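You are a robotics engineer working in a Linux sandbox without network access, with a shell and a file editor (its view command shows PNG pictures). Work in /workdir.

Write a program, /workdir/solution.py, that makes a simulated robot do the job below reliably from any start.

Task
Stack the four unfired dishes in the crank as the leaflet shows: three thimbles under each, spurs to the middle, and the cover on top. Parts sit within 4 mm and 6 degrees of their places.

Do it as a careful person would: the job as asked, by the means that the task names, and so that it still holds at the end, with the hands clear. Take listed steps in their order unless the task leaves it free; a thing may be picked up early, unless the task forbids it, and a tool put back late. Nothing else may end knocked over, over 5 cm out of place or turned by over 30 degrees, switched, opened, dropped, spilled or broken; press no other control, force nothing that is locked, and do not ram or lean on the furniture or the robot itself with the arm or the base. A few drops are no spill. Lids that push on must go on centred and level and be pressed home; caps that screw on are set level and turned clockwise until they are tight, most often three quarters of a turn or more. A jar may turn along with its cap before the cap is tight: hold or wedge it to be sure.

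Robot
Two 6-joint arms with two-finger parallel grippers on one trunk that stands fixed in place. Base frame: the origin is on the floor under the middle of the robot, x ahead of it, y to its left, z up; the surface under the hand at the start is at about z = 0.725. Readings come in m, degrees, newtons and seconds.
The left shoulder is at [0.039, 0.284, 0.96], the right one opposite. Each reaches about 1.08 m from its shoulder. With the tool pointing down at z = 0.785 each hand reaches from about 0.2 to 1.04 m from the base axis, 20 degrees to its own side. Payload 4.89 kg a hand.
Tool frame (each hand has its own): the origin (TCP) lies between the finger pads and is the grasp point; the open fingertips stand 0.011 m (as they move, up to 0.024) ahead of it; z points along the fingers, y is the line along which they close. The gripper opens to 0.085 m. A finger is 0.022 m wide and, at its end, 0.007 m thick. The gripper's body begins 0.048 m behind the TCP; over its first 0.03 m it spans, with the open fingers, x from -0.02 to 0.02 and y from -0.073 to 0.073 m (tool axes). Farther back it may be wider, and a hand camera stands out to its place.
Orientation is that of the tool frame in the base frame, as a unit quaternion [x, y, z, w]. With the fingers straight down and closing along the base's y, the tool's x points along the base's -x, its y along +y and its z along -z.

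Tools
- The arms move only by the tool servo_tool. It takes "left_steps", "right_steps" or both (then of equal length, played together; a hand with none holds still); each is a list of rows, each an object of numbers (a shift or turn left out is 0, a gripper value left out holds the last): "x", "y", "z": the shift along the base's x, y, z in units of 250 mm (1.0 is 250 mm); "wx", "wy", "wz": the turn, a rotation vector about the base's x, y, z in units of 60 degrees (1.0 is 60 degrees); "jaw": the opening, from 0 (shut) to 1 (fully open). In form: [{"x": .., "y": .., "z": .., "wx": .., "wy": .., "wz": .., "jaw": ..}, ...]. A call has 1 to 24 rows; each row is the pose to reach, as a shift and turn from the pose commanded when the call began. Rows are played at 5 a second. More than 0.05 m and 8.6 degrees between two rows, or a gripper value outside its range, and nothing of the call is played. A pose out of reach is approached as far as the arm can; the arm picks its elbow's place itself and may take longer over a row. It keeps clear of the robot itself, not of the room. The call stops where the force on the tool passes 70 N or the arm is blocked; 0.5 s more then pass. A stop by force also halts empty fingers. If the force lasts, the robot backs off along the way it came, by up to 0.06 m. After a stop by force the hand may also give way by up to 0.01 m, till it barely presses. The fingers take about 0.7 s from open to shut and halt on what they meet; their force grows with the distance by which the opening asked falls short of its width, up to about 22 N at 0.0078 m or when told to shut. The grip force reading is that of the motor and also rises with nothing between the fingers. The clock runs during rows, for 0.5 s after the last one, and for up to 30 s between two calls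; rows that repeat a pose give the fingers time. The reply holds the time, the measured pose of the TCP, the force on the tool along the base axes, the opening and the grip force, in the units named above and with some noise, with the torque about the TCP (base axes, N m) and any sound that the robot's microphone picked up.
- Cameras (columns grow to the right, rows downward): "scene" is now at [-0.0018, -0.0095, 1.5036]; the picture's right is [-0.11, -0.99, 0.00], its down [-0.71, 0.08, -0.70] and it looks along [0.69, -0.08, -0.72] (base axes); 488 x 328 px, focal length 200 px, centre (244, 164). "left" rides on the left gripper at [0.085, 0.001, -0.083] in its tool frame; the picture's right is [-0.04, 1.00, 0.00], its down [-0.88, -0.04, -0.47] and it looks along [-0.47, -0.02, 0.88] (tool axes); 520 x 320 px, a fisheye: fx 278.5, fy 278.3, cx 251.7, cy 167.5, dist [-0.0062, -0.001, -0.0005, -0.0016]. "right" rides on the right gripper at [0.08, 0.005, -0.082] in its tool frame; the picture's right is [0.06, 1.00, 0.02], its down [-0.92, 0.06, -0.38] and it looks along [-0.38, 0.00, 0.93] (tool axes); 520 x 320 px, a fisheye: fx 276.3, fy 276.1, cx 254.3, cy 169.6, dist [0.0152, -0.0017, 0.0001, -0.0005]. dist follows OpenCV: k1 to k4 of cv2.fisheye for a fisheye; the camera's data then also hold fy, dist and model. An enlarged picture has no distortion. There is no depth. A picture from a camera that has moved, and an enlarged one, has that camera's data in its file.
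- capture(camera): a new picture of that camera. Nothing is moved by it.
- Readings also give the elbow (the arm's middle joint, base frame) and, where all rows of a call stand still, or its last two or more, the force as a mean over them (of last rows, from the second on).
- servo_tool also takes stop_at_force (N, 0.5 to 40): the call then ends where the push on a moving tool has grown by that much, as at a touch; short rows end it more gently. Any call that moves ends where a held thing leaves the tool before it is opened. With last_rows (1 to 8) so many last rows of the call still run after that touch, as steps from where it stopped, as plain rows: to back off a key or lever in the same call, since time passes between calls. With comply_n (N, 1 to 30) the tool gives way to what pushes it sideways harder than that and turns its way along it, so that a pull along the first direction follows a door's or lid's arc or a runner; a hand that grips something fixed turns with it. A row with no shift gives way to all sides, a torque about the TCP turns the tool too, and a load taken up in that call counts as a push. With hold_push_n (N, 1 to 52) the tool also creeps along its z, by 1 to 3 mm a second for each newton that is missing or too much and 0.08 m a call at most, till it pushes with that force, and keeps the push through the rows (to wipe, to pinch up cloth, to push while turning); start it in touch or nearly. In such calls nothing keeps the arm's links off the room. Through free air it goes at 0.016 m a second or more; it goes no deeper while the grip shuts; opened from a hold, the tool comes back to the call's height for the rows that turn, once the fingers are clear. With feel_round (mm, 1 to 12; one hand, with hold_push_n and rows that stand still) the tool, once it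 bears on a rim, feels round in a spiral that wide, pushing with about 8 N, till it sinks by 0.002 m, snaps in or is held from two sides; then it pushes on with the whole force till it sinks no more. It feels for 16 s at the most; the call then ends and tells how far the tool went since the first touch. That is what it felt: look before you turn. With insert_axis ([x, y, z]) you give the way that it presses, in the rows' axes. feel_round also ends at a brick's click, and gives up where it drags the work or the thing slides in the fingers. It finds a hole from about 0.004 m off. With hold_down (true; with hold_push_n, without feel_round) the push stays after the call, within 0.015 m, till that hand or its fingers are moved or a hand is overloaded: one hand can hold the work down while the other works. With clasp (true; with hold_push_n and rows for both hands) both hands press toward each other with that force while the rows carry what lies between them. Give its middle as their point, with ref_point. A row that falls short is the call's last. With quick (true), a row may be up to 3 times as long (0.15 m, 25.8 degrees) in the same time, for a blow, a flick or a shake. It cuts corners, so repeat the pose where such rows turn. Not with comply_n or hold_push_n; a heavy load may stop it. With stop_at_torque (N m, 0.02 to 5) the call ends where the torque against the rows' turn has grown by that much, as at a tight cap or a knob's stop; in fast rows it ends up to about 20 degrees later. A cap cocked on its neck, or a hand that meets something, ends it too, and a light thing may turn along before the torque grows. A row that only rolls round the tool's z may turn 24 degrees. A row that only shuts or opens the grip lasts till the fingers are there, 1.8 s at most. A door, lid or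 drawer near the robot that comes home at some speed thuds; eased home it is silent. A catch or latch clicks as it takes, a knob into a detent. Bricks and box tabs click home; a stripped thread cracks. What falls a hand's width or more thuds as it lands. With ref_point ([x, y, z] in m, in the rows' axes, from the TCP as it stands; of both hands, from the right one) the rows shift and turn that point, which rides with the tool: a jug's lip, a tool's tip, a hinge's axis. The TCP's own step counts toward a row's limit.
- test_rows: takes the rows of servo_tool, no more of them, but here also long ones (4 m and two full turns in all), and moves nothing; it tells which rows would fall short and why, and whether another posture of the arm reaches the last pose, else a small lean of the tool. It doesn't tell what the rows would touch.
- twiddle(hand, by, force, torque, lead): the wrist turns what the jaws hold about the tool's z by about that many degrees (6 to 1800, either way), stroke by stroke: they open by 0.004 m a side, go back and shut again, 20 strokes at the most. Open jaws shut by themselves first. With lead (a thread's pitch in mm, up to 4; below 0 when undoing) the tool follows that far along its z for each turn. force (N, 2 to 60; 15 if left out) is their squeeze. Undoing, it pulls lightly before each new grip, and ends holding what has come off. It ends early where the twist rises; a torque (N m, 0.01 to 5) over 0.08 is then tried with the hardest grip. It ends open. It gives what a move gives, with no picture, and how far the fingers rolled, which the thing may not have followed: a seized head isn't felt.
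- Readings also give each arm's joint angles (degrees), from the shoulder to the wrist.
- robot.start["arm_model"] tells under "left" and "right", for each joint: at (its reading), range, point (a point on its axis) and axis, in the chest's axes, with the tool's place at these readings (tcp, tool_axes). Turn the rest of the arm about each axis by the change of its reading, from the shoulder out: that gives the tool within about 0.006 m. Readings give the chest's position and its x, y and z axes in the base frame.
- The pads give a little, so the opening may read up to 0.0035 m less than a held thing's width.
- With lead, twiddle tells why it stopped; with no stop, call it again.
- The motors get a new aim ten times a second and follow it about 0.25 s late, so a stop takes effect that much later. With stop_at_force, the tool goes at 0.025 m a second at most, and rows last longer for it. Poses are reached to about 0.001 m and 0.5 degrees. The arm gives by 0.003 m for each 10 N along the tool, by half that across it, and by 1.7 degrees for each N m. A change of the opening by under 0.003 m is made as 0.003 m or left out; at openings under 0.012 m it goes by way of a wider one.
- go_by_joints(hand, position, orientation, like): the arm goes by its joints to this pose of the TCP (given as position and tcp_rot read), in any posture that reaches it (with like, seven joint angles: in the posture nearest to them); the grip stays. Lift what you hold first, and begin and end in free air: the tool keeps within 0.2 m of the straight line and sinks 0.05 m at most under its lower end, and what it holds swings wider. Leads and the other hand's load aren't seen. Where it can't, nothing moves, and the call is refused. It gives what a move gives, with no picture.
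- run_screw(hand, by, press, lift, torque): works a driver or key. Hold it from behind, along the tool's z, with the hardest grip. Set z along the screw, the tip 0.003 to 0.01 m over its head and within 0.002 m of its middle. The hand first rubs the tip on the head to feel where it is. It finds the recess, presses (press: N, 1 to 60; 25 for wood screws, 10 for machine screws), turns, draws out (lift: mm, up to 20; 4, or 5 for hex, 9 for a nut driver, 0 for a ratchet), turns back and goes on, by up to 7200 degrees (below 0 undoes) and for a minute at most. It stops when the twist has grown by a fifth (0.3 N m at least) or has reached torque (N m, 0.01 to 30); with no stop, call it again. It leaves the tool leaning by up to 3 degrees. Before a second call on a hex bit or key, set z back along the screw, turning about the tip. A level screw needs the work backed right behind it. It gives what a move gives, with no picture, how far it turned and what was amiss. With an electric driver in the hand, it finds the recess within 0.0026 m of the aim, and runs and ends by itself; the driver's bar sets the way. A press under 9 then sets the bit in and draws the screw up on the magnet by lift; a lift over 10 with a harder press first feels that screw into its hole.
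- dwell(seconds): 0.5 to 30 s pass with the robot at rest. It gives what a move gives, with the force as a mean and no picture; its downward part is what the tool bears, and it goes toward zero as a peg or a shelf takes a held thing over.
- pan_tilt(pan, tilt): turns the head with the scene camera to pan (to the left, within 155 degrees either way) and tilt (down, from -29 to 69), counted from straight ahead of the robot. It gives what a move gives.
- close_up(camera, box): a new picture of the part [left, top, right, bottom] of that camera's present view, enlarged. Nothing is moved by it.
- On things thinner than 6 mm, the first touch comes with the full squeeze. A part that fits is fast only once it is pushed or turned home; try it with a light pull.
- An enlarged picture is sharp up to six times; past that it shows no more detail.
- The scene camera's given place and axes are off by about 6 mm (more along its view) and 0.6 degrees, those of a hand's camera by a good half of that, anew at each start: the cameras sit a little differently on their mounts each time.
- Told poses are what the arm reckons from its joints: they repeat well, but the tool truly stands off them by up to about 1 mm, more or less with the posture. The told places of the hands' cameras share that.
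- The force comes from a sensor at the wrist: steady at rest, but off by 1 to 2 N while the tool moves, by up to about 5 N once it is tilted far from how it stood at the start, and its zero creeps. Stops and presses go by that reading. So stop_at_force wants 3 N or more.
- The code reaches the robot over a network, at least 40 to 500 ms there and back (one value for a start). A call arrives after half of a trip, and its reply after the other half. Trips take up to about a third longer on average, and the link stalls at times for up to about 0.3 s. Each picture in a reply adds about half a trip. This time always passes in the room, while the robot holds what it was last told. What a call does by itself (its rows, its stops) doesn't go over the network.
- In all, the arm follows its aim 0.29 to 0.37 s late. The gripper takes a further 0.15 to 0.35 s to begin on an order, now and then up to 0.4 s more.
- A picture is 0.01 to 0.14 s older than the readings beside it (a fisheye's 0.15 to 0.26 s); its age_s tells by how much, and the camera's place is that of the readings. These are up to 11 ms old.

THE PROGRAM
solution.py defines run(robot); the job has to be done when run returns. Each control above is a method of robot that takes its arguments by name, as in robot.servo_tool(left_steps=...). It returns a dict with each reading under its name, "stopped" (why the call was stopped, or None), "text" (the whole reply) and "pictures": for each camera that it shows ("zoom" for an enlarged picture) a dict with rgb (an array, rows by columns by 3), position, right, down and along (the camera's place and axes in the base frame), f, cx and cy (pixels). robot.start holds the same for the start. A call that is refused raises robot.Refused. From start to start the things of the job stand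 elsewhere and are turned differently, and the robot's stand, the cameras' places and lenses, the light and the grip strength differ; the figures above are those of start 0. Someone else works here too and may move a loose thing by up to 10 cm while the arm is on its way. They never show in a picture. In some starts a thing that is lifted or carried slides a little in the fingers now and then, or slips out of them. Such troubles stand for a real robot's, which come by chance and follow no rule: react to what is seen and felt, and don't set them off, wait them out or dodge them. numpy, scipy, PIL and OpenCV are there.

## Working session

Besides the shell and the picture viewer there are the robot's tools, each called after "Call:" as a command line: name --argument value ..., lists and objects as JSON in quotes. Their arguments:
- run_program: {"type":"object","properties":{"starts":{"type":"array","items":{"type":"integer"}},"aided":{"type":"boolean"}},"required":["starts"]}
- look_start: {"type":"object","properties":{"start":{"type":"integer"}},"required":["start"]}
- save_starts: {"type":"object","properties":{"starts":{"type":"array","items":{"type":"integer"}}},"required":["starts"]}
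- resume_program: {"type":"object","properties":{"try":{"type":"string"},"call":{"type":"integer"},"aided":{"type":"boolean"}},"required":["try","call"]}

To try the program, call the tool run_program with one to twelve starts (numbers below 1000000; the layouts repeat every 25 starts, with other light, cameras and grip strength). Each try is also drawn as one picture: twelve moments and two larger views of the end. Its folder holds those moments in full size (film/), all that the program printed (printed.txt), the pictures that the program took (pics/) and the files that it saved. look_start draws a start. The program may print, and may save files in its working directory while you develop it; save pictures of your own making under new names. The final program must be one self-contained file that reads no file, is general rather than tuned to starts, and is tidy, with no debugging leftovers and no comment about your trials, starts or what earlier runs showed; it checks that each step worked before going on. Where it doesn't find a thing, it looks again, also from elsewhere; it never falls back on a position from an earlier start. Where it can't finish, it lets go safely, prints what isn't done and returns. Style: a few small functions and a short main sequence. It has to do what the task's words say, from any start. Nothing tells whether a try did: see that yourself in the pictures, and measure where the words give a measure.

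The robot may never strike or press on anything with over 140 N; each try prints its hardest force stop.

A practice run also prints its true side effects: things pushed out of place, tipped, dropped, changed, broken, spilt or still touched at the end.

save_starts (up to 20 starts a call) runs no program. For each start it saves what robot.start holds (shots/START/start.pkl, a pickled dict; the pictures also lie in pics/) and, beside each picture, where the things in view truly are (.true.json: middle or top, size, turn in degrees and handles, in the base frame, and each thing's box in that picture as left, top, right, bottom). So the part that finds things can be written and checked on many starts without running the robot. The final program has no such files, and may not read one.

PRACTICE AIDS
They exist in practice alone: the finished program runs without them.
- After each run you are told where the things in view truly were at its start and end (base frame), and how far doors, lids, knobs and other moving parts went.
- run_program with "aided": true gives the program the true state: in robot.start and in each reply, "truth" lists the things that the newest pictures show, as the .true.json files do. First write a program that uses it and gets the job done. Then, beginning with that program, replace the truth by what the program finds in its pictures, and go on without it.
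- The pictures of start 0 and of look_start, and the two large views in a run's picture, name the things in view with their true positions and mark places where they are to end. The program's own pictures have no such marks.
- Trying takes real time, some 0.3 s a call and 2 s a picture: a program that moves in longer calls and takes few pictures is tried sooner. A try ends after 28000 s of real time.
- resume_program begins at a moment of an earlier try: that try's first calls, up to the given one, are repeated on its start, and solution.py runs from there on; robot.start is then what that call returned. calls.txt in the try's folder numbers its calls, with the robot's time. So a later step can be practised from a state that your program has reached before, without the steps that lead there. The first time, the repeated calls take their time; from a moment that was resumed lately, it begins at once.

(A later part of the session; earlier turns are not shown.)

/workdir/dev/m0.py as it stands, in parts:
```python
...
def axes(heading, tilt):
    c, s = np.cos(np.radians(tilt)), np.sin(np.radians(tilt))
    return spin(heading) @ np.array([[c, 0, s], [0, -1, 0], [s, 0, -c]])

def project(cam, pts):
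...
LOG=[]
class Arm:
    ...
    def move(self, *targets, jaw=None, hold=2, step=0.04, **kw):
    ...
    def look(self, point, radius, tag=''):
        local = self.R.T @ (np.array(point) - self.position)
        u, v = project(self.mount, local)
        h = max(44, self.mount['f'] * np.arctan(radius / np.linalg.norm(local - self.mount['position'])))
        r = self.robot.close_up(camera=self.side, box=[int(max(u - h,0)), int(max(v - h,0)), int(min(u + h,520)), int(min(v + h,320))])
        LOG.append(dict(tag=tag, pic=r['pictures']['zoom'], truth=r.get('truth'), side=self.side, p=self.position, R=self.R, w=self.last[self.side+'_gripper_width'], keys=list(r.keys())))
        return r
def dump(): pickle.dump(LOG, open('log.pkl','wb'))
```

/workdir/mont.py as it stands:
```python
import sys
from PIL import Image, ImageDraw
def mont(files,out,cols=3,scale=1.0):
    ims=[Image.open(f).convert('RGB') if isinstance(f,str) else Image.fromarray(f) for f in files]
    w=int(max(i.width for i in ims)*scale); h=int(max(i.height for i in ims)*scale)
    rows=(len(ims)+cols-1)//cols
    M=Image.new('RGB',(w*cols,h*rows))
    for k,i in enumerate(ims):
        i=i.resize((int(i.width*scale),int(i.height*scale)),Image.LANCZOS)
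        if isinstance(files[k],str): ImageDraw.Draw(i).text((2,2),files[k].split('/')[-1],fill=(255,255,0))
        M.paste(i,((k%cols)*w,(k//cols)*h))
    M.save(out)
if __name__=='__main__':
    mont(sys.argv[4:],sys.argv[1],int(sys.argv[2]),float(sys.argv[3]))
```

View /workdir/v/a.png

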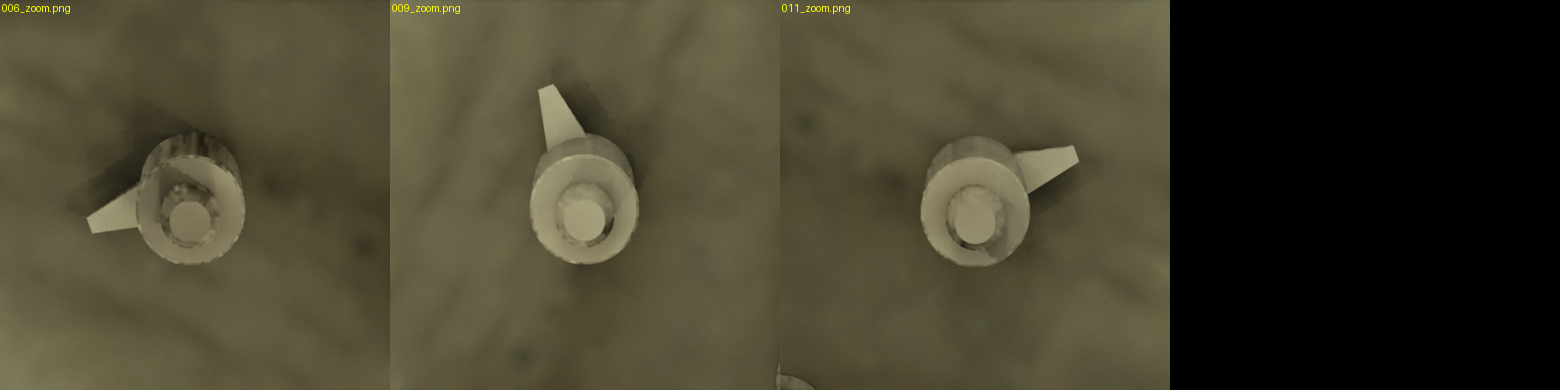

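View /workdir/v/b.png

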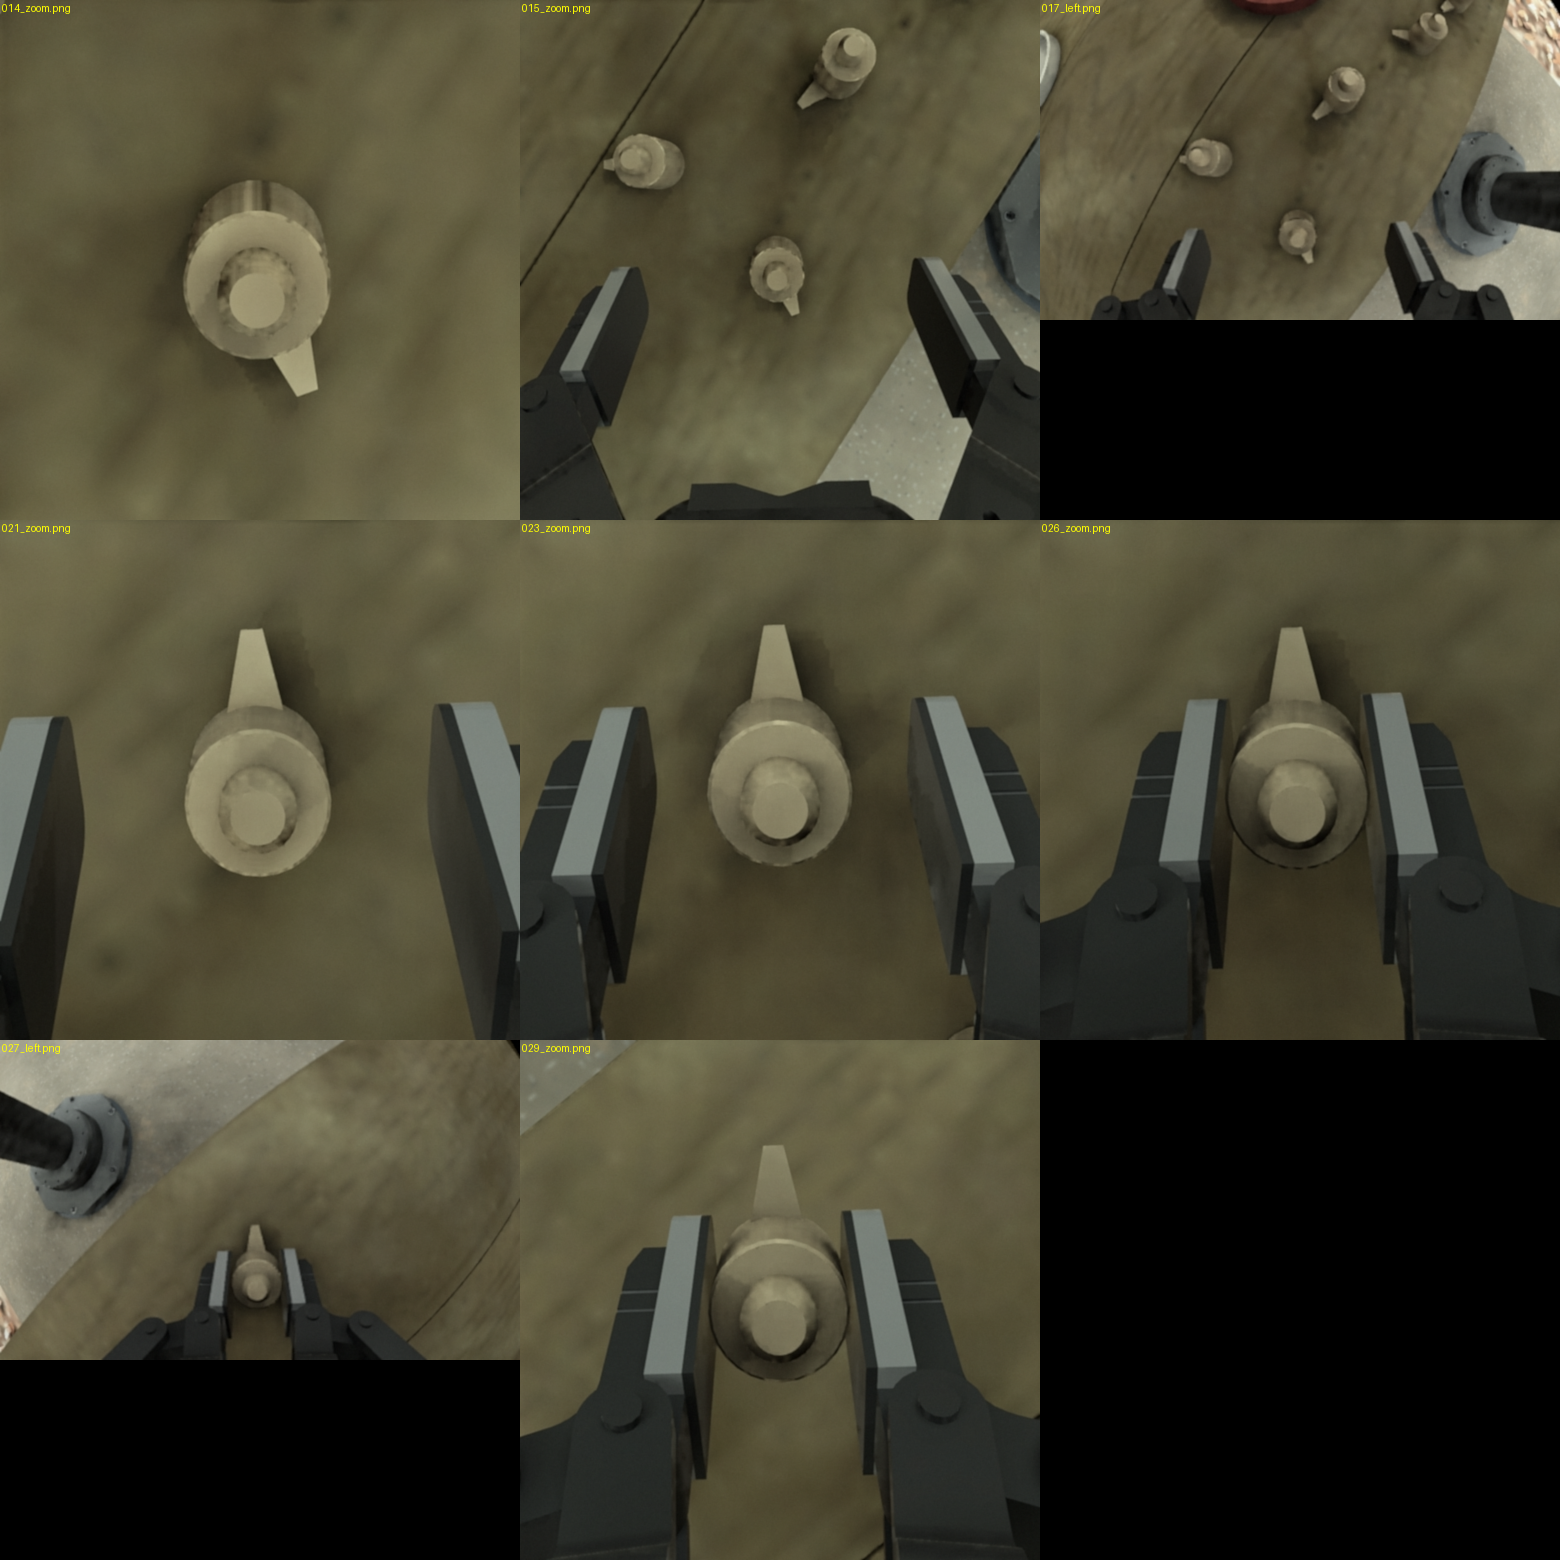

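```bash
cd /workdir; python3 mont.py v/a.png 4 0.8 runs/004_start0/pics/0[3-9]*.png
```

```text
(no output)
```

View /workdir/v/a.png

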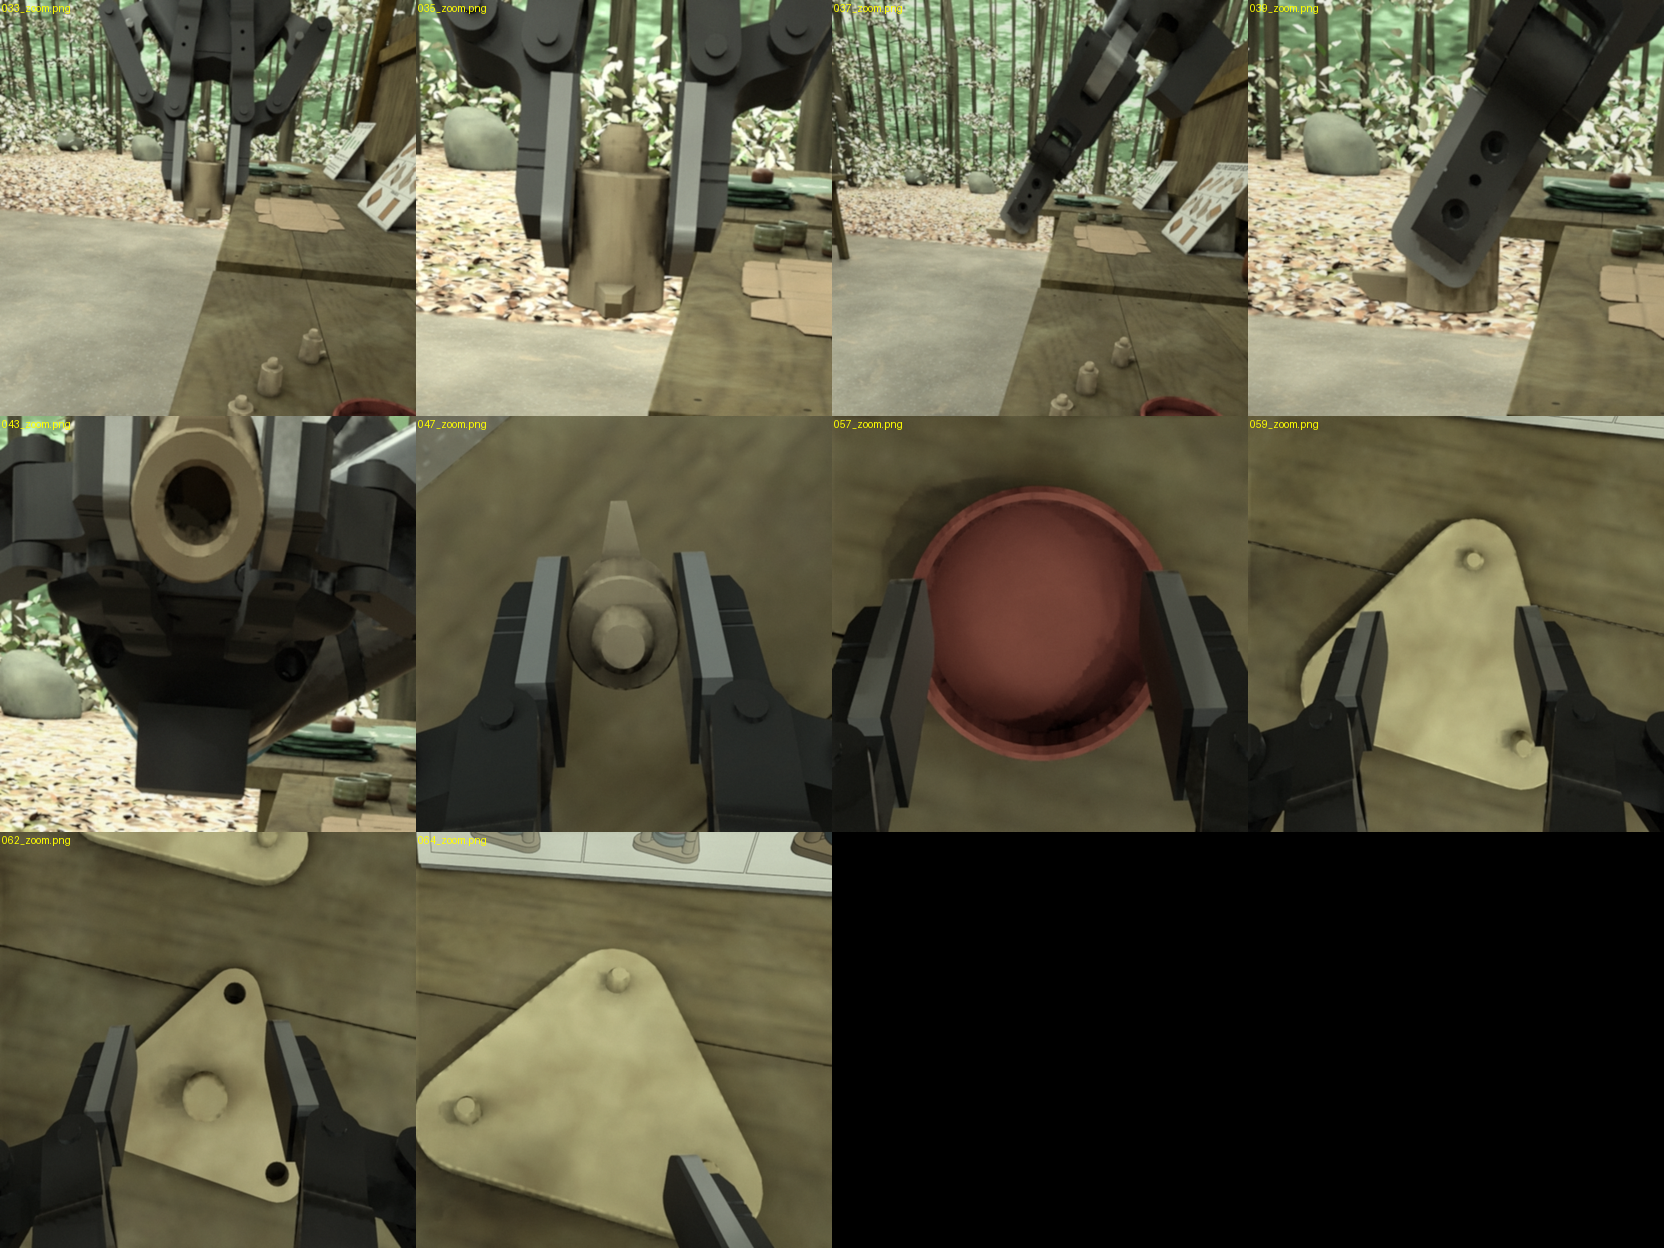

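```bash
cd /workdir; cat dev/m0.py - > solution.py <<'EOF'
def run(robot):
    L,Rr=Arm(robot,'left'),Arm(robot,'right')
    Arm.show=lambda s,t='':None
    try:
        Rr.move([0.33,-0.7,1.0,180,0]); L.move([0.33,0.7,1.0,180,0])
        cam=robot.capture(camera='scene')['pictures']['scene']
        LOG.append(dict(tag='scene',pic=cam,truth=robot.start['truth']))
        uv=project(cam,[[x,y,z] for x,z in((.48,.72),(1.2,1.05)) for y in (-.68,.68)])
        lo,hi=uv.min(0),uv.max(0)
        for v in np.arange(lo[1],hi[1],58):
            for u in np.arange(lo[0],hi[0],88):
                r=robot.close_up(camera='scene',box=[float(u),float(v),float(u+90),float(v+60)])
                LOG.append(dict(tag='tile',pic=r['pictures']['zoom'],truth=r.get('truth')))
        print(len(LOG))
    finally: dump()
EOF
```

```text
(no output)
```

Call:
run_program --starts '[0,2,5,7,8,10]' --aided true

```text
start 0: the program ran to its end; ended at 17 s after 15 calls; force stops 0; side effects: none; picture: runs/005_start0/film.png
truly, at the start (base frame, m): crank base middle [0.885, -0.045, 0.736], turned -98.0 degrees; kiln thimble middle [0.743, 0.292, 0.745], turned 29.0 degrees; kiln thimble middle [0.647, -0.206, 0.745], turned 61.0 degrees; kiln thimble middle [0.659, 0.307, 0.745], turned 138.0 degrees; unfired dish middle [0.856, -0.267, 0.735], turned 152.0 degrees; kiln thimble middle [0.741, -0.379, 0.745], turned -63.0 degrees; kiln thimble middle [0.682, 0.214, 0.745], turned 69.0 degrees; kiln thimble middle [0.746, -0.323, 0.745], turned -176.0 degrees; unfired dish middle [0.775, 0.13, 0.735], turned -131.0 degrees; kiln thimble middle [0.65, 0.134, 0.745], turned 22.0 degrees; kiln thimble middle [0.704, -0.43, 0.745], turned 176.0 degrees; kiln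 thimble middle [0.629, 0.071, 0.745], turned 67.0 degrees; unfired dish middle [0.985, 0.31, 0.735], turned 25.0 degrees; kiln thimble middle [0.65, -0.333, 0.745], turned -163.0 degrees; kiln thimble middle [0.869, 0.125, 0.745], turned -120.0 degrees; kiln thimble middle [0.768, -0.236, 0.745], turned 126.0 degrees
truly, at the end (base frame, m): crank base middle [0.885, -0.045, 0.736], turned -98.0 degrees; kiln thimble middle [0.743, 0.292, 0.745], turned 29.0 degrees; kiln thimble middle [0.647, -0.206, 0.745], turned 61.0 degrees; kiln thimble middle [0.659, 0.307, 0.745], turned 138.0 degrees; unfired dish middle [0.856, -0.267, 0.735], turned 152.0 degrees; kiln thimble middle [0.741, -0.379, 0.745], turned -63.0 degrees; kiln thimble middle [0.682, 0.214, 0.745], turned 69.0 degrees; kiln thimble middle [0.746, -0.323, 0.745], turned -176.0 degrees; unfired dish middle [0.775, 0.13, 0.735], turned -131.0 degrees; kiln thimble middle [0.65, 0.134, 0.745], turned 22.0 degrees; kiln thimble middle [0.704, -0.43, 0.745], turned 176.0 degrees; kiln thimble middle [0.629, 0.071, 0.745], turned 67.0 degrees; unfired dish middle [0.985, 0.31, 0.735], turned 25.0 degrees; kiln thimble middle [0.65, -0.333, 0.745], turned -163.0 degrees; kiln thimble middle [0.869, 0.125, 0.745], turned -120.0 degrees; kiln thimble middle [0.768, -0.236, 0.745], turned 126.0 degrees
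13

start 2: the program crashed; ended at 11 s after 8 calls; force stops 0; side effects: none; picture: runs/005_start2/film.png
truly, at the start (base frame, m): crank base middle [0.844, 0.058, 0.731], turned -15.0 degrees; kiln thimble middle [0.633, 0.201, 0.74], turned 9.0 degrees; kiln thimble middle [0.657, 0.133, 0.74], turned 107.0 degrees; kiln thimble middle [0.627, 0.471, 0.74], turned -81.0 degrees; unfired dish middle [0.834, 0.26, 0.73], turned 82.0 degrees; kiln thimble middle [0.709, -0.277, 0.74], turned -148.0 degrees; kiln thimble middle [0.581, 0.319, 0.74], turned -53.0 degrees; kiln thimble middle [0.644, -0.218, 0.74], turned 70.0 degrees; unfired dish middle [1.022, -0.353, 0.73], turned -136.0 degrees; kiln thimble middle [0.794, 0.381, 0.74], turned 162.0 degrees; kiln thimble middle [0.621, -0.104, 0.74], turned -58.0 degrees; kiln thimble middle [0.732, 0.164, 0.74], turned -103.0 degrees; unfired dish middle [0.861, -0.134, 0.73], turned -11.0 degrees; kiln thimble middle [0.773, -0.186, 0.74], turned 115.0 degrees; kiln thimble middle [0.754, 0.329, 0.74], turned 178.0 degrees; kiln thimble middle [0.802, -0.072, 0.74], turned -130.0 degrees
truly, at the end (base frame, m): crank base middle [0.844, 0.058, 0.731], turned -15.0 degrees; kiln thimble middle [0.633, 0.201, 0.74], turned 9.0 degrees; kiln thimble middle [0.657, 0.133, 0.74], turned 107.0 degrees; kiln thimble middle [0.627, 0.471, 0.74], turned -81.0 degrees; unfired dish middle [0.834, 0.26, 0.73], turned 82.0 degrees; kiln thimble middle [0.709, -0.277, 0.74], turned -148.0 degrees; kiln thimble middle [0.581, 0.319, 0.74], turned -53.0 degrees; kiln thimble middle [0.644, -0.218, 0.74], turned 70.0 degrees; unfired dish middle [1.022, -0.353, 0.73], turned -136.0 degrees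; kiln thimble middle [0.794, 0.381, 0.74], turned 162.0 degrees; kiln thimble middle [0.621, -0.104, 0.74], turned -58.0 degrees; kiln thimble middle [0.732, 0.164, 0.74], turned -103.0 degrees; unfired dish middle [0.861, -0.134, 0.73], turned -11.0 degrees; kiln thimble middle [0.773, -0.186, 0.74], turned 115.0 degrees; kiln thimble middle [0.754, 0.329, 0.74], turned 178.0 degrees; kiln thimble middle [0.802, -0.072, 0.74], turned -130.0 degrees
Traceback (most recent call last):
  File "solution.py", line 73, in run
    r=robot.close_up(camera='scene',box=[float(u),float(v),float(u+90),float(v+60)])
Refused: 489.8156476127696 is not a number from 0 to 488

start 5: the program ran to its end; ended at 16 s after 19 calls; force stops 0; side effects: none; picture: runs/005_start5/film.png
truly, at the start (base frame, m): crank base middle [0.817, 0.135, 0.732], turned -82.0 degrees; kiln thimble middle [0.709, 0.305, 0.741], turned 166.0 degrees; kiln thimble middle [0.611, 0.287, 0.741], turned 17.0 degrees; kiln thimble middle [0.744, 0.337, 0.741], turned -169.0 degrees; unfired dish middle [0.862, -0.019, 0.731], turned -65.0 degrees; kiln thimble middle [0.811, -0.273, 0.741], turned -50.0 degrees; kiln thimble middle [0.77, 0.243, 0.741], turned 168.0 degrees; kiln thimble middle [0.62, -0.106, 0.741], turned -61.0 degrees; unfired dish middle [0.689, 0.515, 0.731], turned 143.0 degrees; kiln thimble middle [0.728, 0.377, 0.741], turned -29.0 degrees; kiln thimble middle [0.94, 0.103, 0.741], turned 43.0 degrees; kiln thimble middle [0.621, -0.006, 0.741], turned -80.0 degrees; unfired dish middle [0.835, -0.17, 0.731], turned 141.0 degrees; kiln thimble middle [0.695, -0.011, 0.741], turned -90.0 degrees; kiln thimble middle [0.644, 0.398, 0.741], turned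 -138.0 degrees; kiln thimble middle [0.713, -0.258, 0.741], turned 40.0 degrees
truly, at the end (base frame, m): crank base middle [0.817, 0.135, 0.732], turned -82.0 degrees; kiln thimble middle [0.709, 0.305, 0.741], turned 166.0 degrees; kiln thimble middle [0.611, 0.287, 0.741], turned 17.0 degrees; kiln thimble middle [0.744, 0.337, 0.741], turned -169.0 degrees; unfired dish middle [0.862, -0.019, 0.731], turned -65.0 degrees; kiln thimble middle [0.811, -0.273, 0.741], turned -50.0 degrees; kiln thimble middle [0.77, 0.243, 0.741], turned 168.0 degrees; kiln thimble middle [0.62, -0.106, 0.741], turned -61.0 degrees; unfired dish middle [0.689, 0.515, 0.731], turned 143.0 degrees; kiln thimble middle [0.728, 0.377, 0.741], turned -29.0 degrees; kiln thimble middle [0.94, 0.103, 0.741], turned 43.0 degrees; kiln thimble middle [0.621, -0.006, 0.741], turned -80.0 degrees; unfired dish middle [0.835, -0.17, 0.731], turned 141.0 degrees; kiln thimble middle [0.695, -0.011, 0.741], turned -90.0 degrees; kiln thimble middle [0.644, 0.398, 0.741], turned -138.0 degrees; kiln thimble middle [0.713, -0.258, 0.741], turned 40.0 degrees
17

start 7: the program ran to its end; ended at 10 s after 23 calls; force stops 0; side effects: none; picture: runs/005_start7/film.png
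truly, at the start (base frame, m): crank base middle [0.9, -0.037, 0.744], turned -35.0 degrees; kiln thimble middle [0.99, 0.274, 0.752], turned -164.0 degrees; kiln thimble middle [0.742, -0.254, 0.752], turned -37.0 degrees; kiln thimble middle [0.871, 0.32, 0.752], turned 38.0 degrees; unfired dish middle [0.661, 0.279, 0.742], turned 127.0 degrees; kiln thimble middle [0.746, -0.405, 0.752], turned -113.0 degrees; kiln thimble middle [0.796, 0.158, 0.752], turned 12.0 degrees; kiln thimble middle [0.807, -0.385, 0.752], turned -22.0 degrees; unfired dish middle [0.683, -0.025, 0.742], turned -16.0 degrees; kiln thimble middle [0.761, 0.111, 0.752], turned 54.0 degrees; kiln thimble middle [0.797, -0.33, 0.752], turned -94.0 degrees; kiln thimble middle [0.709, 0.085, 0.752], turned -96.0 degrees; unfired dish middle [1.016, -0.22, 0.742], turned -180.0 degrees; kiln thimble middle [0.712, -0.201, 0.752], turned -139.0 degrees; kiln thimble middle [0.796, 0.261, 0.752], turned 48.0 degrees; kiln thimble middle [0.789, -0.455, 0.752], turned 157.0 degrees
truly, at the end (base frame, m): crank base middle [0.9, -0.037, 0.744], turned -35.0 degrees; kiln thimble middle [0.99, 0.274, 0.752], turned -164.0 degrees; kiln thimble middle [0.742, -0.254, 0.752], turned -37.0 degrees; kiln thimble middle [0.871, 0.32, 0.752], turned 38.0 degrees; unfired dish middle [0.661, 0.279, 0.742], turned 127.0 degrees; kiln thimble middle [0.746, -0.405, 0.752], turned -113.0 degrees; kiln thimble middle [0.796, 0.158, 0.752], turned 12.0 degrees; kiln thimble middle [0.807, -0.385, 0.752], turned -22.0 degrees; unfired dish middle [0.683, -0.025, 0.742], turned -16.0 degrees; kiln thimble middle [0.761, 0.111, 0.752], turned 54.0 degrees; kiln thimble middle [0.797, -0.33, 0.752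], turned -94.0 degrees; kiln thimble middle [0.709, 0.085, 0.752], turned -96.0 degrees; unfired dish middle [1.016, -0.22, 0.742], turned -180.0 degrees; kiln thimble middle [0.712, -0.201, 0.752], turned -139.0 degrees; kiln thimble middle [0.796, 0.261, 0.752], turned 48.0 degrees; kiln thimble middle [0.789, -0.455, 0.752], turned 157.0 degrees
21

start 8: the program ran to its end; ended at 10 s after 15 calls; force stops 0; side effects: none; picture: runs/005_start8/film.png
truly, at the start (base frame, m): crank base middle [0.817, 0.11, 0.728], turned 78.0 degrees; kiln thimble middle [0.652, 0.3, 0.736], turned -92.0 degrees; kiln thimble middle [0.82, -0.03, 0.736], turned -149.0 degrees; kiln thimble middle [0.614, 0.185, 0.736], turned -179.0 degrees; unfired dish middle [0.864, -0.3, 0.726], turned -91.0 degrees; kiln thimble middle [0.736, -0.136, 0.736], turned 96.0 degrees; kiln thimble middle [0.584, 0.239, 0.736], turned -36.0 degrees; kiln thimble middle [0.697, -0.222, 0.736], turned 107.0 degrees; unfired dish middle [0.967, -0.148, 0.726], turned 31.0 degrees; kiln thimble middle [0.657, 0.201, 0.736], turned 130.0 degrees; kiln thimble middle [0.889, -0.072, 0.736], turned -168.0 degrees; kiln thimble middle [0.924, 0.404, 0.736], turned 98.0 degrees; unfired dish middle [0.831, 0.421, 0.726], turned -152.0 degrees; kiln thimble middle [0.832, -0.091, 0.736], turned -122.0 degrees; kiln thimble middle [0.717, 0.225, 0.736], turned 20.0 degrees; kiln thimble middle [0.778, -0.12, 0.736], turned -56.0 degrees
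truly, at the end (base frame, m): crank base middle [0.817, 0.11, 0.728], turned 78.0 degrees; kiln thimble middle [0.652, 0.3, 0.736], turned -92.0 degrees; kiln thimble middle [0.82, -0.03, 0.736], turned -149.0 degrees; kiln thimble middle [0.614, 0.185, 0.736], turned -179.0 degrees; unfired dish middle [0.864, -0.3, 0.726], turned -91.0 degrees; kiln thimble middle [0.736, -0.136, 0.736], turned 96.0 degrees; kiln thimble middle [0.584, 0.239, 0.736], turned -36.0 degrees; kiln thimble middle [0.697, -0.222, 0.736], turned 107.0 degrees; unfired dish middle [0.967, -0.148, 0.726], turned 31.0 degrees; kiln thimble middle [0.657, 0.201, 0.736], turned 130.0 degrees; kiln thimble middle [0.889, -0.072, 0.736], turned -168.0 degrees; kiln thimble middle [0.924, 0.404, 0.736], turned 98.0 degrees; unfired dish middle [0.831, 0.421, 0.726], turned -152.0 degrees; kiln thimble middle [0.832, -0.091, 0.736], turned -122.0 degrees; kiln thimble middle [0.717, 0.225, 0.736], turned 20.0 degrees; kiln thimble middle [0.778, -0.12, 0.736], turned -56.0 degrees
13

start 10: the program crashed; ended at 8 s after 8 calls; force stops 0; side effects: none; picture: runs/005_start10/film.png
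truly, at the start (base frame, m): crank base middle [0.871, -0.035, 0.736], turned 105.0 degrees; kiln thimble middle [0.811, 0.224, 0.745], turned -161.0 degrees; kiln thimble middle [0.632, -0.161, 0.745], turned 175.0 degrees; kiln thimble middle [0.723, 0.238, 0.745], turned 41.0 degrees; unfired dish middle [0.826, -0.193, 0.735], turned -143.0 degrees; kiln thimble middle [0.612, -0.207, 0.745], turned -122.0 degrees; kiln thimble middle [1.07, 0.223, 0.745], turned -106.0 degrees; kiln thimble middle [0.648, -0.35, 0.745], turned 142.0 degrees; unfired dish middle [0.985, 0.379, 0.735], turned 175.0 degrees; kiln thimble middle [0.707, 0.138, 0.745], turned -89.0 degrees; kiln thimble middle [0.713, -0.099, 0.745], turned 37.0 degrees; kiln thimble middle [0.79, 0.324, 0.745], turned -42.0 degrees; unfired dish middle [0.919, 0.16, 0.735], turned -45.0 degrees; kiln thimble middle [0.741, -0.245, 0.745], turned 70.0 degrees; kiln thimble middle [0.949, 0.271, 0.745], turned -108.0 degrees; kiln thimble middle [0.788, -0.391, 0.745], turned -10.0 degrees
truly, at the end (base frame, m): crank base middle [0.871, -0.035, 0.736], turned 105.0 degrees; kiln thimble middle [0.811, 0.224, 0.745], turned -161.0 degrees; kiln thimble middle [0.632, -0.161, 0.745], turned 175.0 degrees; kiln thimble middle [0.723, 0.238, 0.745], turned 41.0 degrees; unfired dish middle [0.826, -0.193, 0.735], turned -143.0 degrees; kiln thimble middle [0.612, -0.207, 0.745], turned -122.0 degrees; kiln thimble middle [1.07, 0.223, 0.745], turned -106.0 degrees; kiln thimble middle [0.648, -0.35, 0.745], turned 142.0 degrees; unfired dish middle [0.985, 0.379, 0.735], turned 175.0 degrees; kiln thimble middle [0.707, 0.138, 0.745], turned -89.0 degrees; kiln thimble middle [0.713, -0.099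, 0.745], turned 37.0 degrees; kiln thimble middle [0.79, 0.324, 0.745], turned -42.0 degrees; unfired dish middle [0.919, 0.16, 0.735], turned -45.0 degrees; kiln thimble middle [0.741, -0.245, 0.745], turned 70.0 degrees; kiln thimble middle [0.949, 0.271, 0.745], turned -108.0 degrees; kiln thimble middle [0.788, -0.391, 0.745], turned -10.0 degrees
Traceback (most recent call last):
  File "solution.py", line 73, in run
    r=robot.close_up(camera='scene',box=[float(u),float(v),float(u+90),float(v+60)])
Refused: 510.345750685502 is not a number from 0 to 488
```

```bash
cd /workdir; cat > dev/mos.py <<'EOF'
import pickle,numpy as np,cv2
def load(run,zoom=5):
    L=pickle.load(open(f'runs/{run}/log.pkl','rb'))
    tiles=[l['pic'] for l in L if l['tag']=='tile']
    f=1100
    lo=np.min([[-t['cx']/t['f'],-t['cy']/t['f']] for t in tiles],0)*f
    hi=np.max([[(488-t['cx'])/t['f'],(328-t['cy'])/t['f']] for t in tiles],0)*f
    W,H=(hi-lo).astype(int); M=np.zeros((H,W,3),np.uint8)
    for t in tiles:
        k=f/t['f']
        cv2.warpAffine(t['rgb'],np.array([[k,0,-k*t['cx']-lo[0]],[0,k,-k*t['cy']-lo[1]]]),(W,H),M,borderMode=cv2.BORDER_TRANSPARENT)
    return dict(tiles[0],rgb=M,f=f,cx=-lo[0],cy=-lo[1]),L[0]['truth']
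if __name__=='__main__':
    from PIL import Image
    for s in (5,7,8):
        Image.fromarray(load(f'005_start{s}')[0]['rgb']).save(f'v/m{s}.png')
EOF
python3 dev/mos.py
```

```text
(no output)
```

View /workdir/v/m7.png

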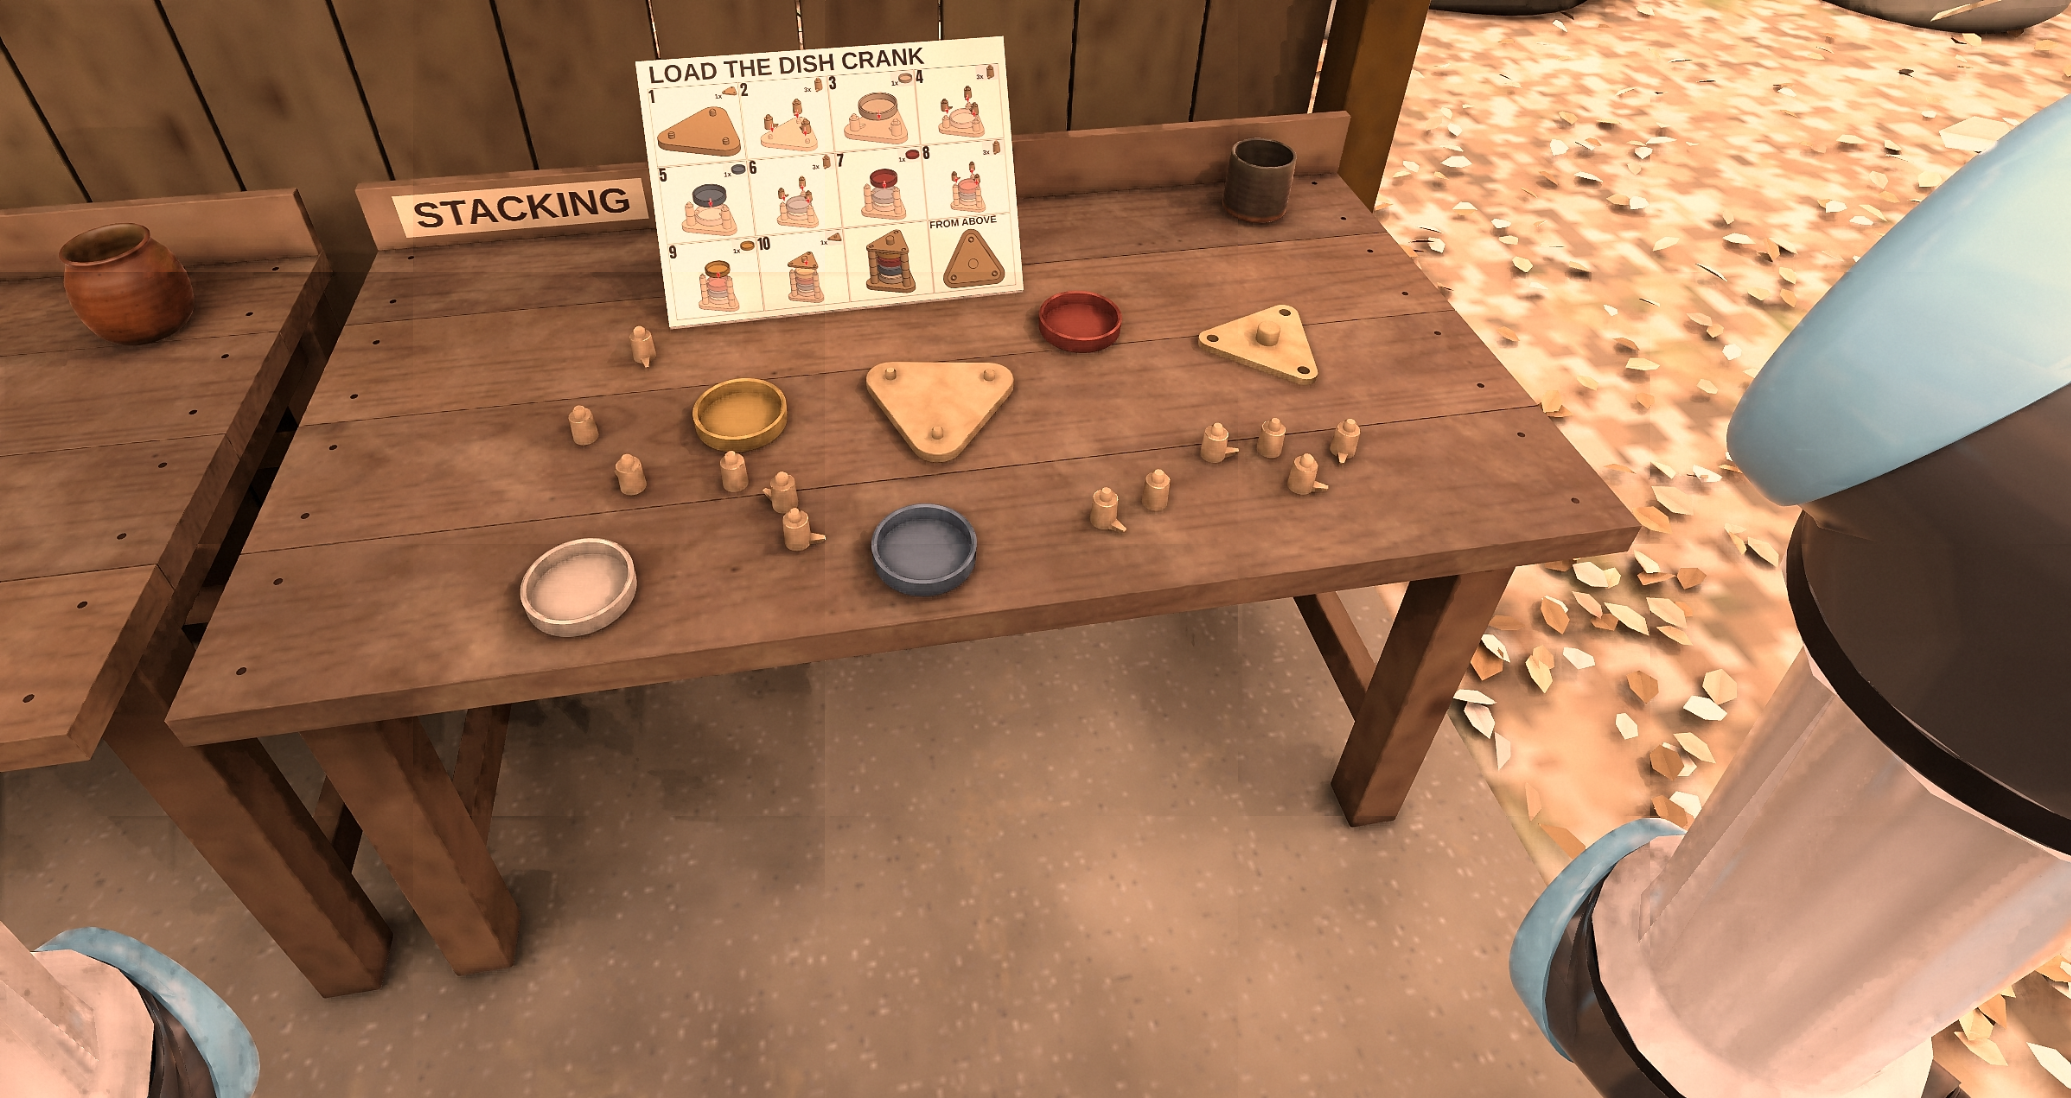

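View /workdir/v/m8.png

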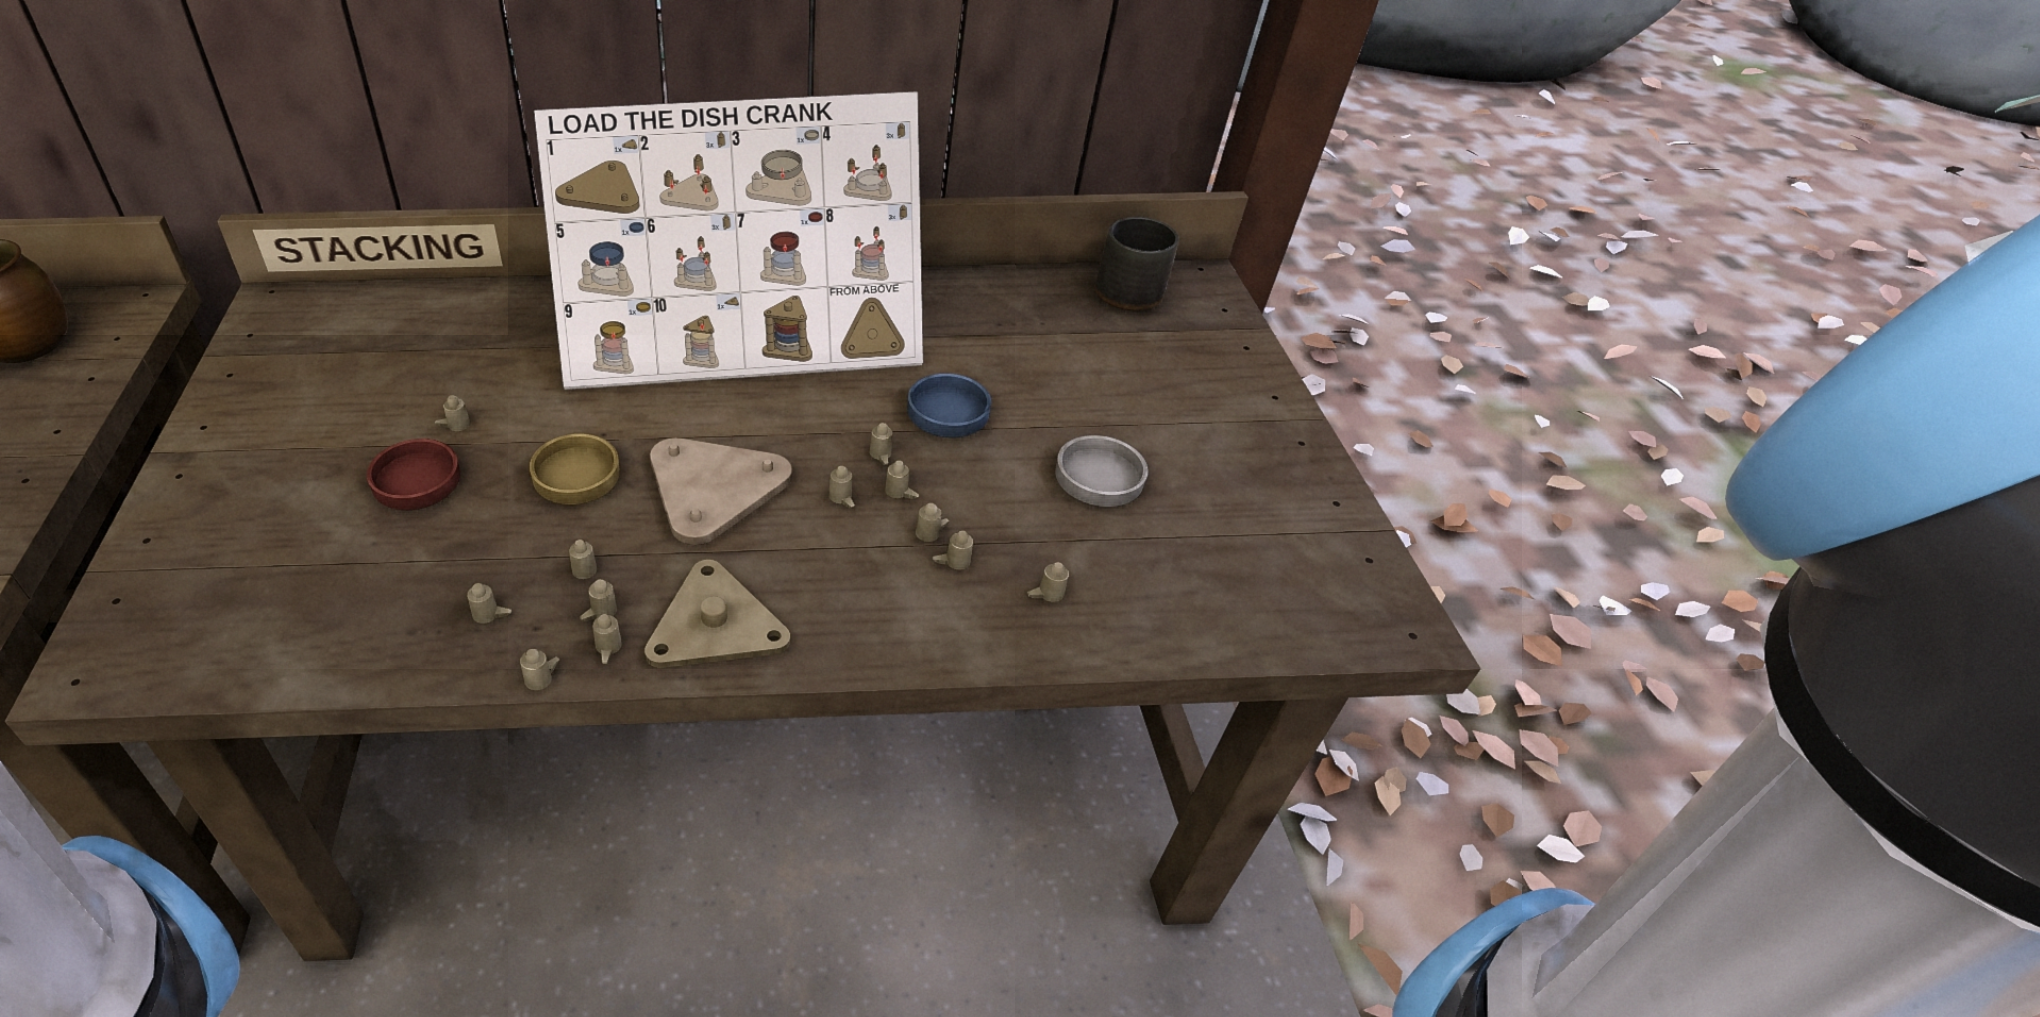

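```bash
cd /workdir; cat dev/m0.py - > solution.py <<'EOF'
def run(robot):
    L,Rr=Arm(robot,'left'),Arm(robot,'right')
    Arm.show=lambda s,t='':None
    def view(A,c,hd,tilt,dist,rad,tag):
        R=axes(hd,tilt); d=A.mount['along']-0.1*A.mount['down']
        p=np.array(c)-R@(A.mount['position']+d*dist)
        A.move([*p,hd,tilt],hold=4); A.look(c,rad,tag)
    try:
        for A in (L,Rr):
            A.look(A.position,.07,'fingers')
            for s in (-1,1): A.look(A.position+A.R@[.011,s*.046,-.008],.025,'finger')
        L.move([0.33,0.7,1.0,180,0])
        for hd,tilt in ((60,25),(100,0),(150,-15),(240,0),(300,25),(340,50)):
            view(Rr,[.69,-.065,.735],hd,tilt,.24,.1,'cover')
        for hd,tilt in ((340,25),(340,0),(310,-15),(365,-20)):
            view(Rr,[.87,-.045,.735],hd,tilt,.25,.11,'base')
        for hd,tilt in ((365,-20),(340,25),(280,-15),(250,10)):
            view(Rr,[.856,-.267,.735],hd,tilt,.22,.065,'dish')
        for hd,tilt in ((250,-20),(180,-20),(100,-25),(60,25)):
            view(Rr,[.656,-.331,.745],hd,tilt,.21,.035,'th')
        Rr.move([.6,-.4,.95,90,25])
        for w in (.06,.045,.025,.004):
            Rr.move(jaw=w,hold=5); Rr.look(Rr.position,.06,'fingers')
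    finally: dump()
EOF
```

```text
(no output)
```

Call:
run_program --starts '[0]'

```text
start 0: the program crashed; ended at 45 s after 26 calls; force stops 0; side effects: none; picture: runs/006_start0/film.png
truly, at the start (base frame, m): crank base middle [0.885, -0.045, 0.736], turned -98.0 degrees; kiln thimble middle [0.743, 0.292, 0.745], turned 29.0 degrees; kiln thimble middle [0.647, -0.206, 0.745], turned 61.0 degrees; kiln thimble middle [0.659, 0.307, 0.745], turned 138.0 degrees; unfired dish middle [0.856, -0.267, 0.735], turned 152.0 degrees; kiln thimble middle [0.741, -0.379, 0.745], turned -63.0 degrees; kiln thimble middle [0.682, 0.214, 0.745], turned 69.0 degrees; kiln thimble middle [0.746, -0.323, 0.745], turned -176.0 degrees; unfired dish middle [0.775, 0.13, 0.735], turned -131.0 degrees; kiln thimble middle [0.65, 0.134, 0.745], turned 22.0 degrees; kiln thimble middle [0.704, -0.43, 0.745], turned 176.0 degrees; kiln thimble middle [0.629, 0.071, 0.745], turned 67.0 degrees; unfired dish middle [0.985, 0.31, 0.735], turned 25.0 degrees; kiln thimble middle [0.65, -0.333, 0.745], turned -163.0 degrees; kiln thimble middle [0.869, 0.125, 0.745], turned -120.0 degrees; kiln thimble middle [0.768, -0.236, 0.745], turned 126.0 degrees
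truly, at the end (base frame, m): crank base middle [0.885, -0.045, 0.736], turned -98.0 degrees; kiln thimble middle [0.743, 0.292, 0.745], turned 29.0 degrees; kiln thimble middle [0.647, -0.206, 0.745], turned 61.0 degrees; kiln thimble middle [0.659, 0.307, 0.745], turned 138.0 degrees; unfired dish middle [0.856, -0.267, 0.735], turned 152.0 degrees; kiln thimble middle [0.741, -0.379, 0.745], turned -63.0 degrees; kiln thimble middle [0.682, 0.214, 0.745], turned 69.0 degrees; kiln thimble middle [0.746, -0.323, 0.745], turned -176.0 degrees; unfired dish middle [0.775, 0.13, 0.735], turned -131.0 degrees; kiln thimble middle [0.65, 0.134, 0.745], turned 22.0 degrees; kiln thimble middle [0.704, -0.43, 0.745], turned 176.0 degrees; kiln thimble middle [0.629, 0.071, 0.745], turned 67.0 degrees; unfired dish middle [0.985, 0.31, 0.735], turned 25.0 degrees; kiln thimble middle [0.65, -0.333, 0.745], turned -163.0 degrees; kiln thimble middle [0.869, 0.125, 0.745], turned -120.0 degrees; kiln thimble middle [0.768, -0.236, 0.745], turned 126.0 degrees
Traceback (most recent call last):
  File "solution.py", line 77, in run
    view(Rr,[.87,-.045,.735],hd,tilt,.25,.11,'base')
    ~~~~^^^^^^^^^^^^^^^^^^^^^^^^^^^^^^^^^^^^^^^^^^^^
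  File "solution.py", line 68, in view
    A.move([*p,hd,tilt],hold=4); A.look(c,rad,tag)
    ~~~~~~^^^^^^^^^^^^^^^^^^^^^
  File "solution.py", line 49, in move
    self.last = self.robot.servo_tool(**{self.side + '_steps': rows}, **kw)
                ~~~~~~~~~~~~~~~~~~~~~^^^^^^^^^^^^^^^^^^^^^^^^^^^^^^^^^^^^^^
Refused: row 1 steps farther than a row can; nothing moved
```

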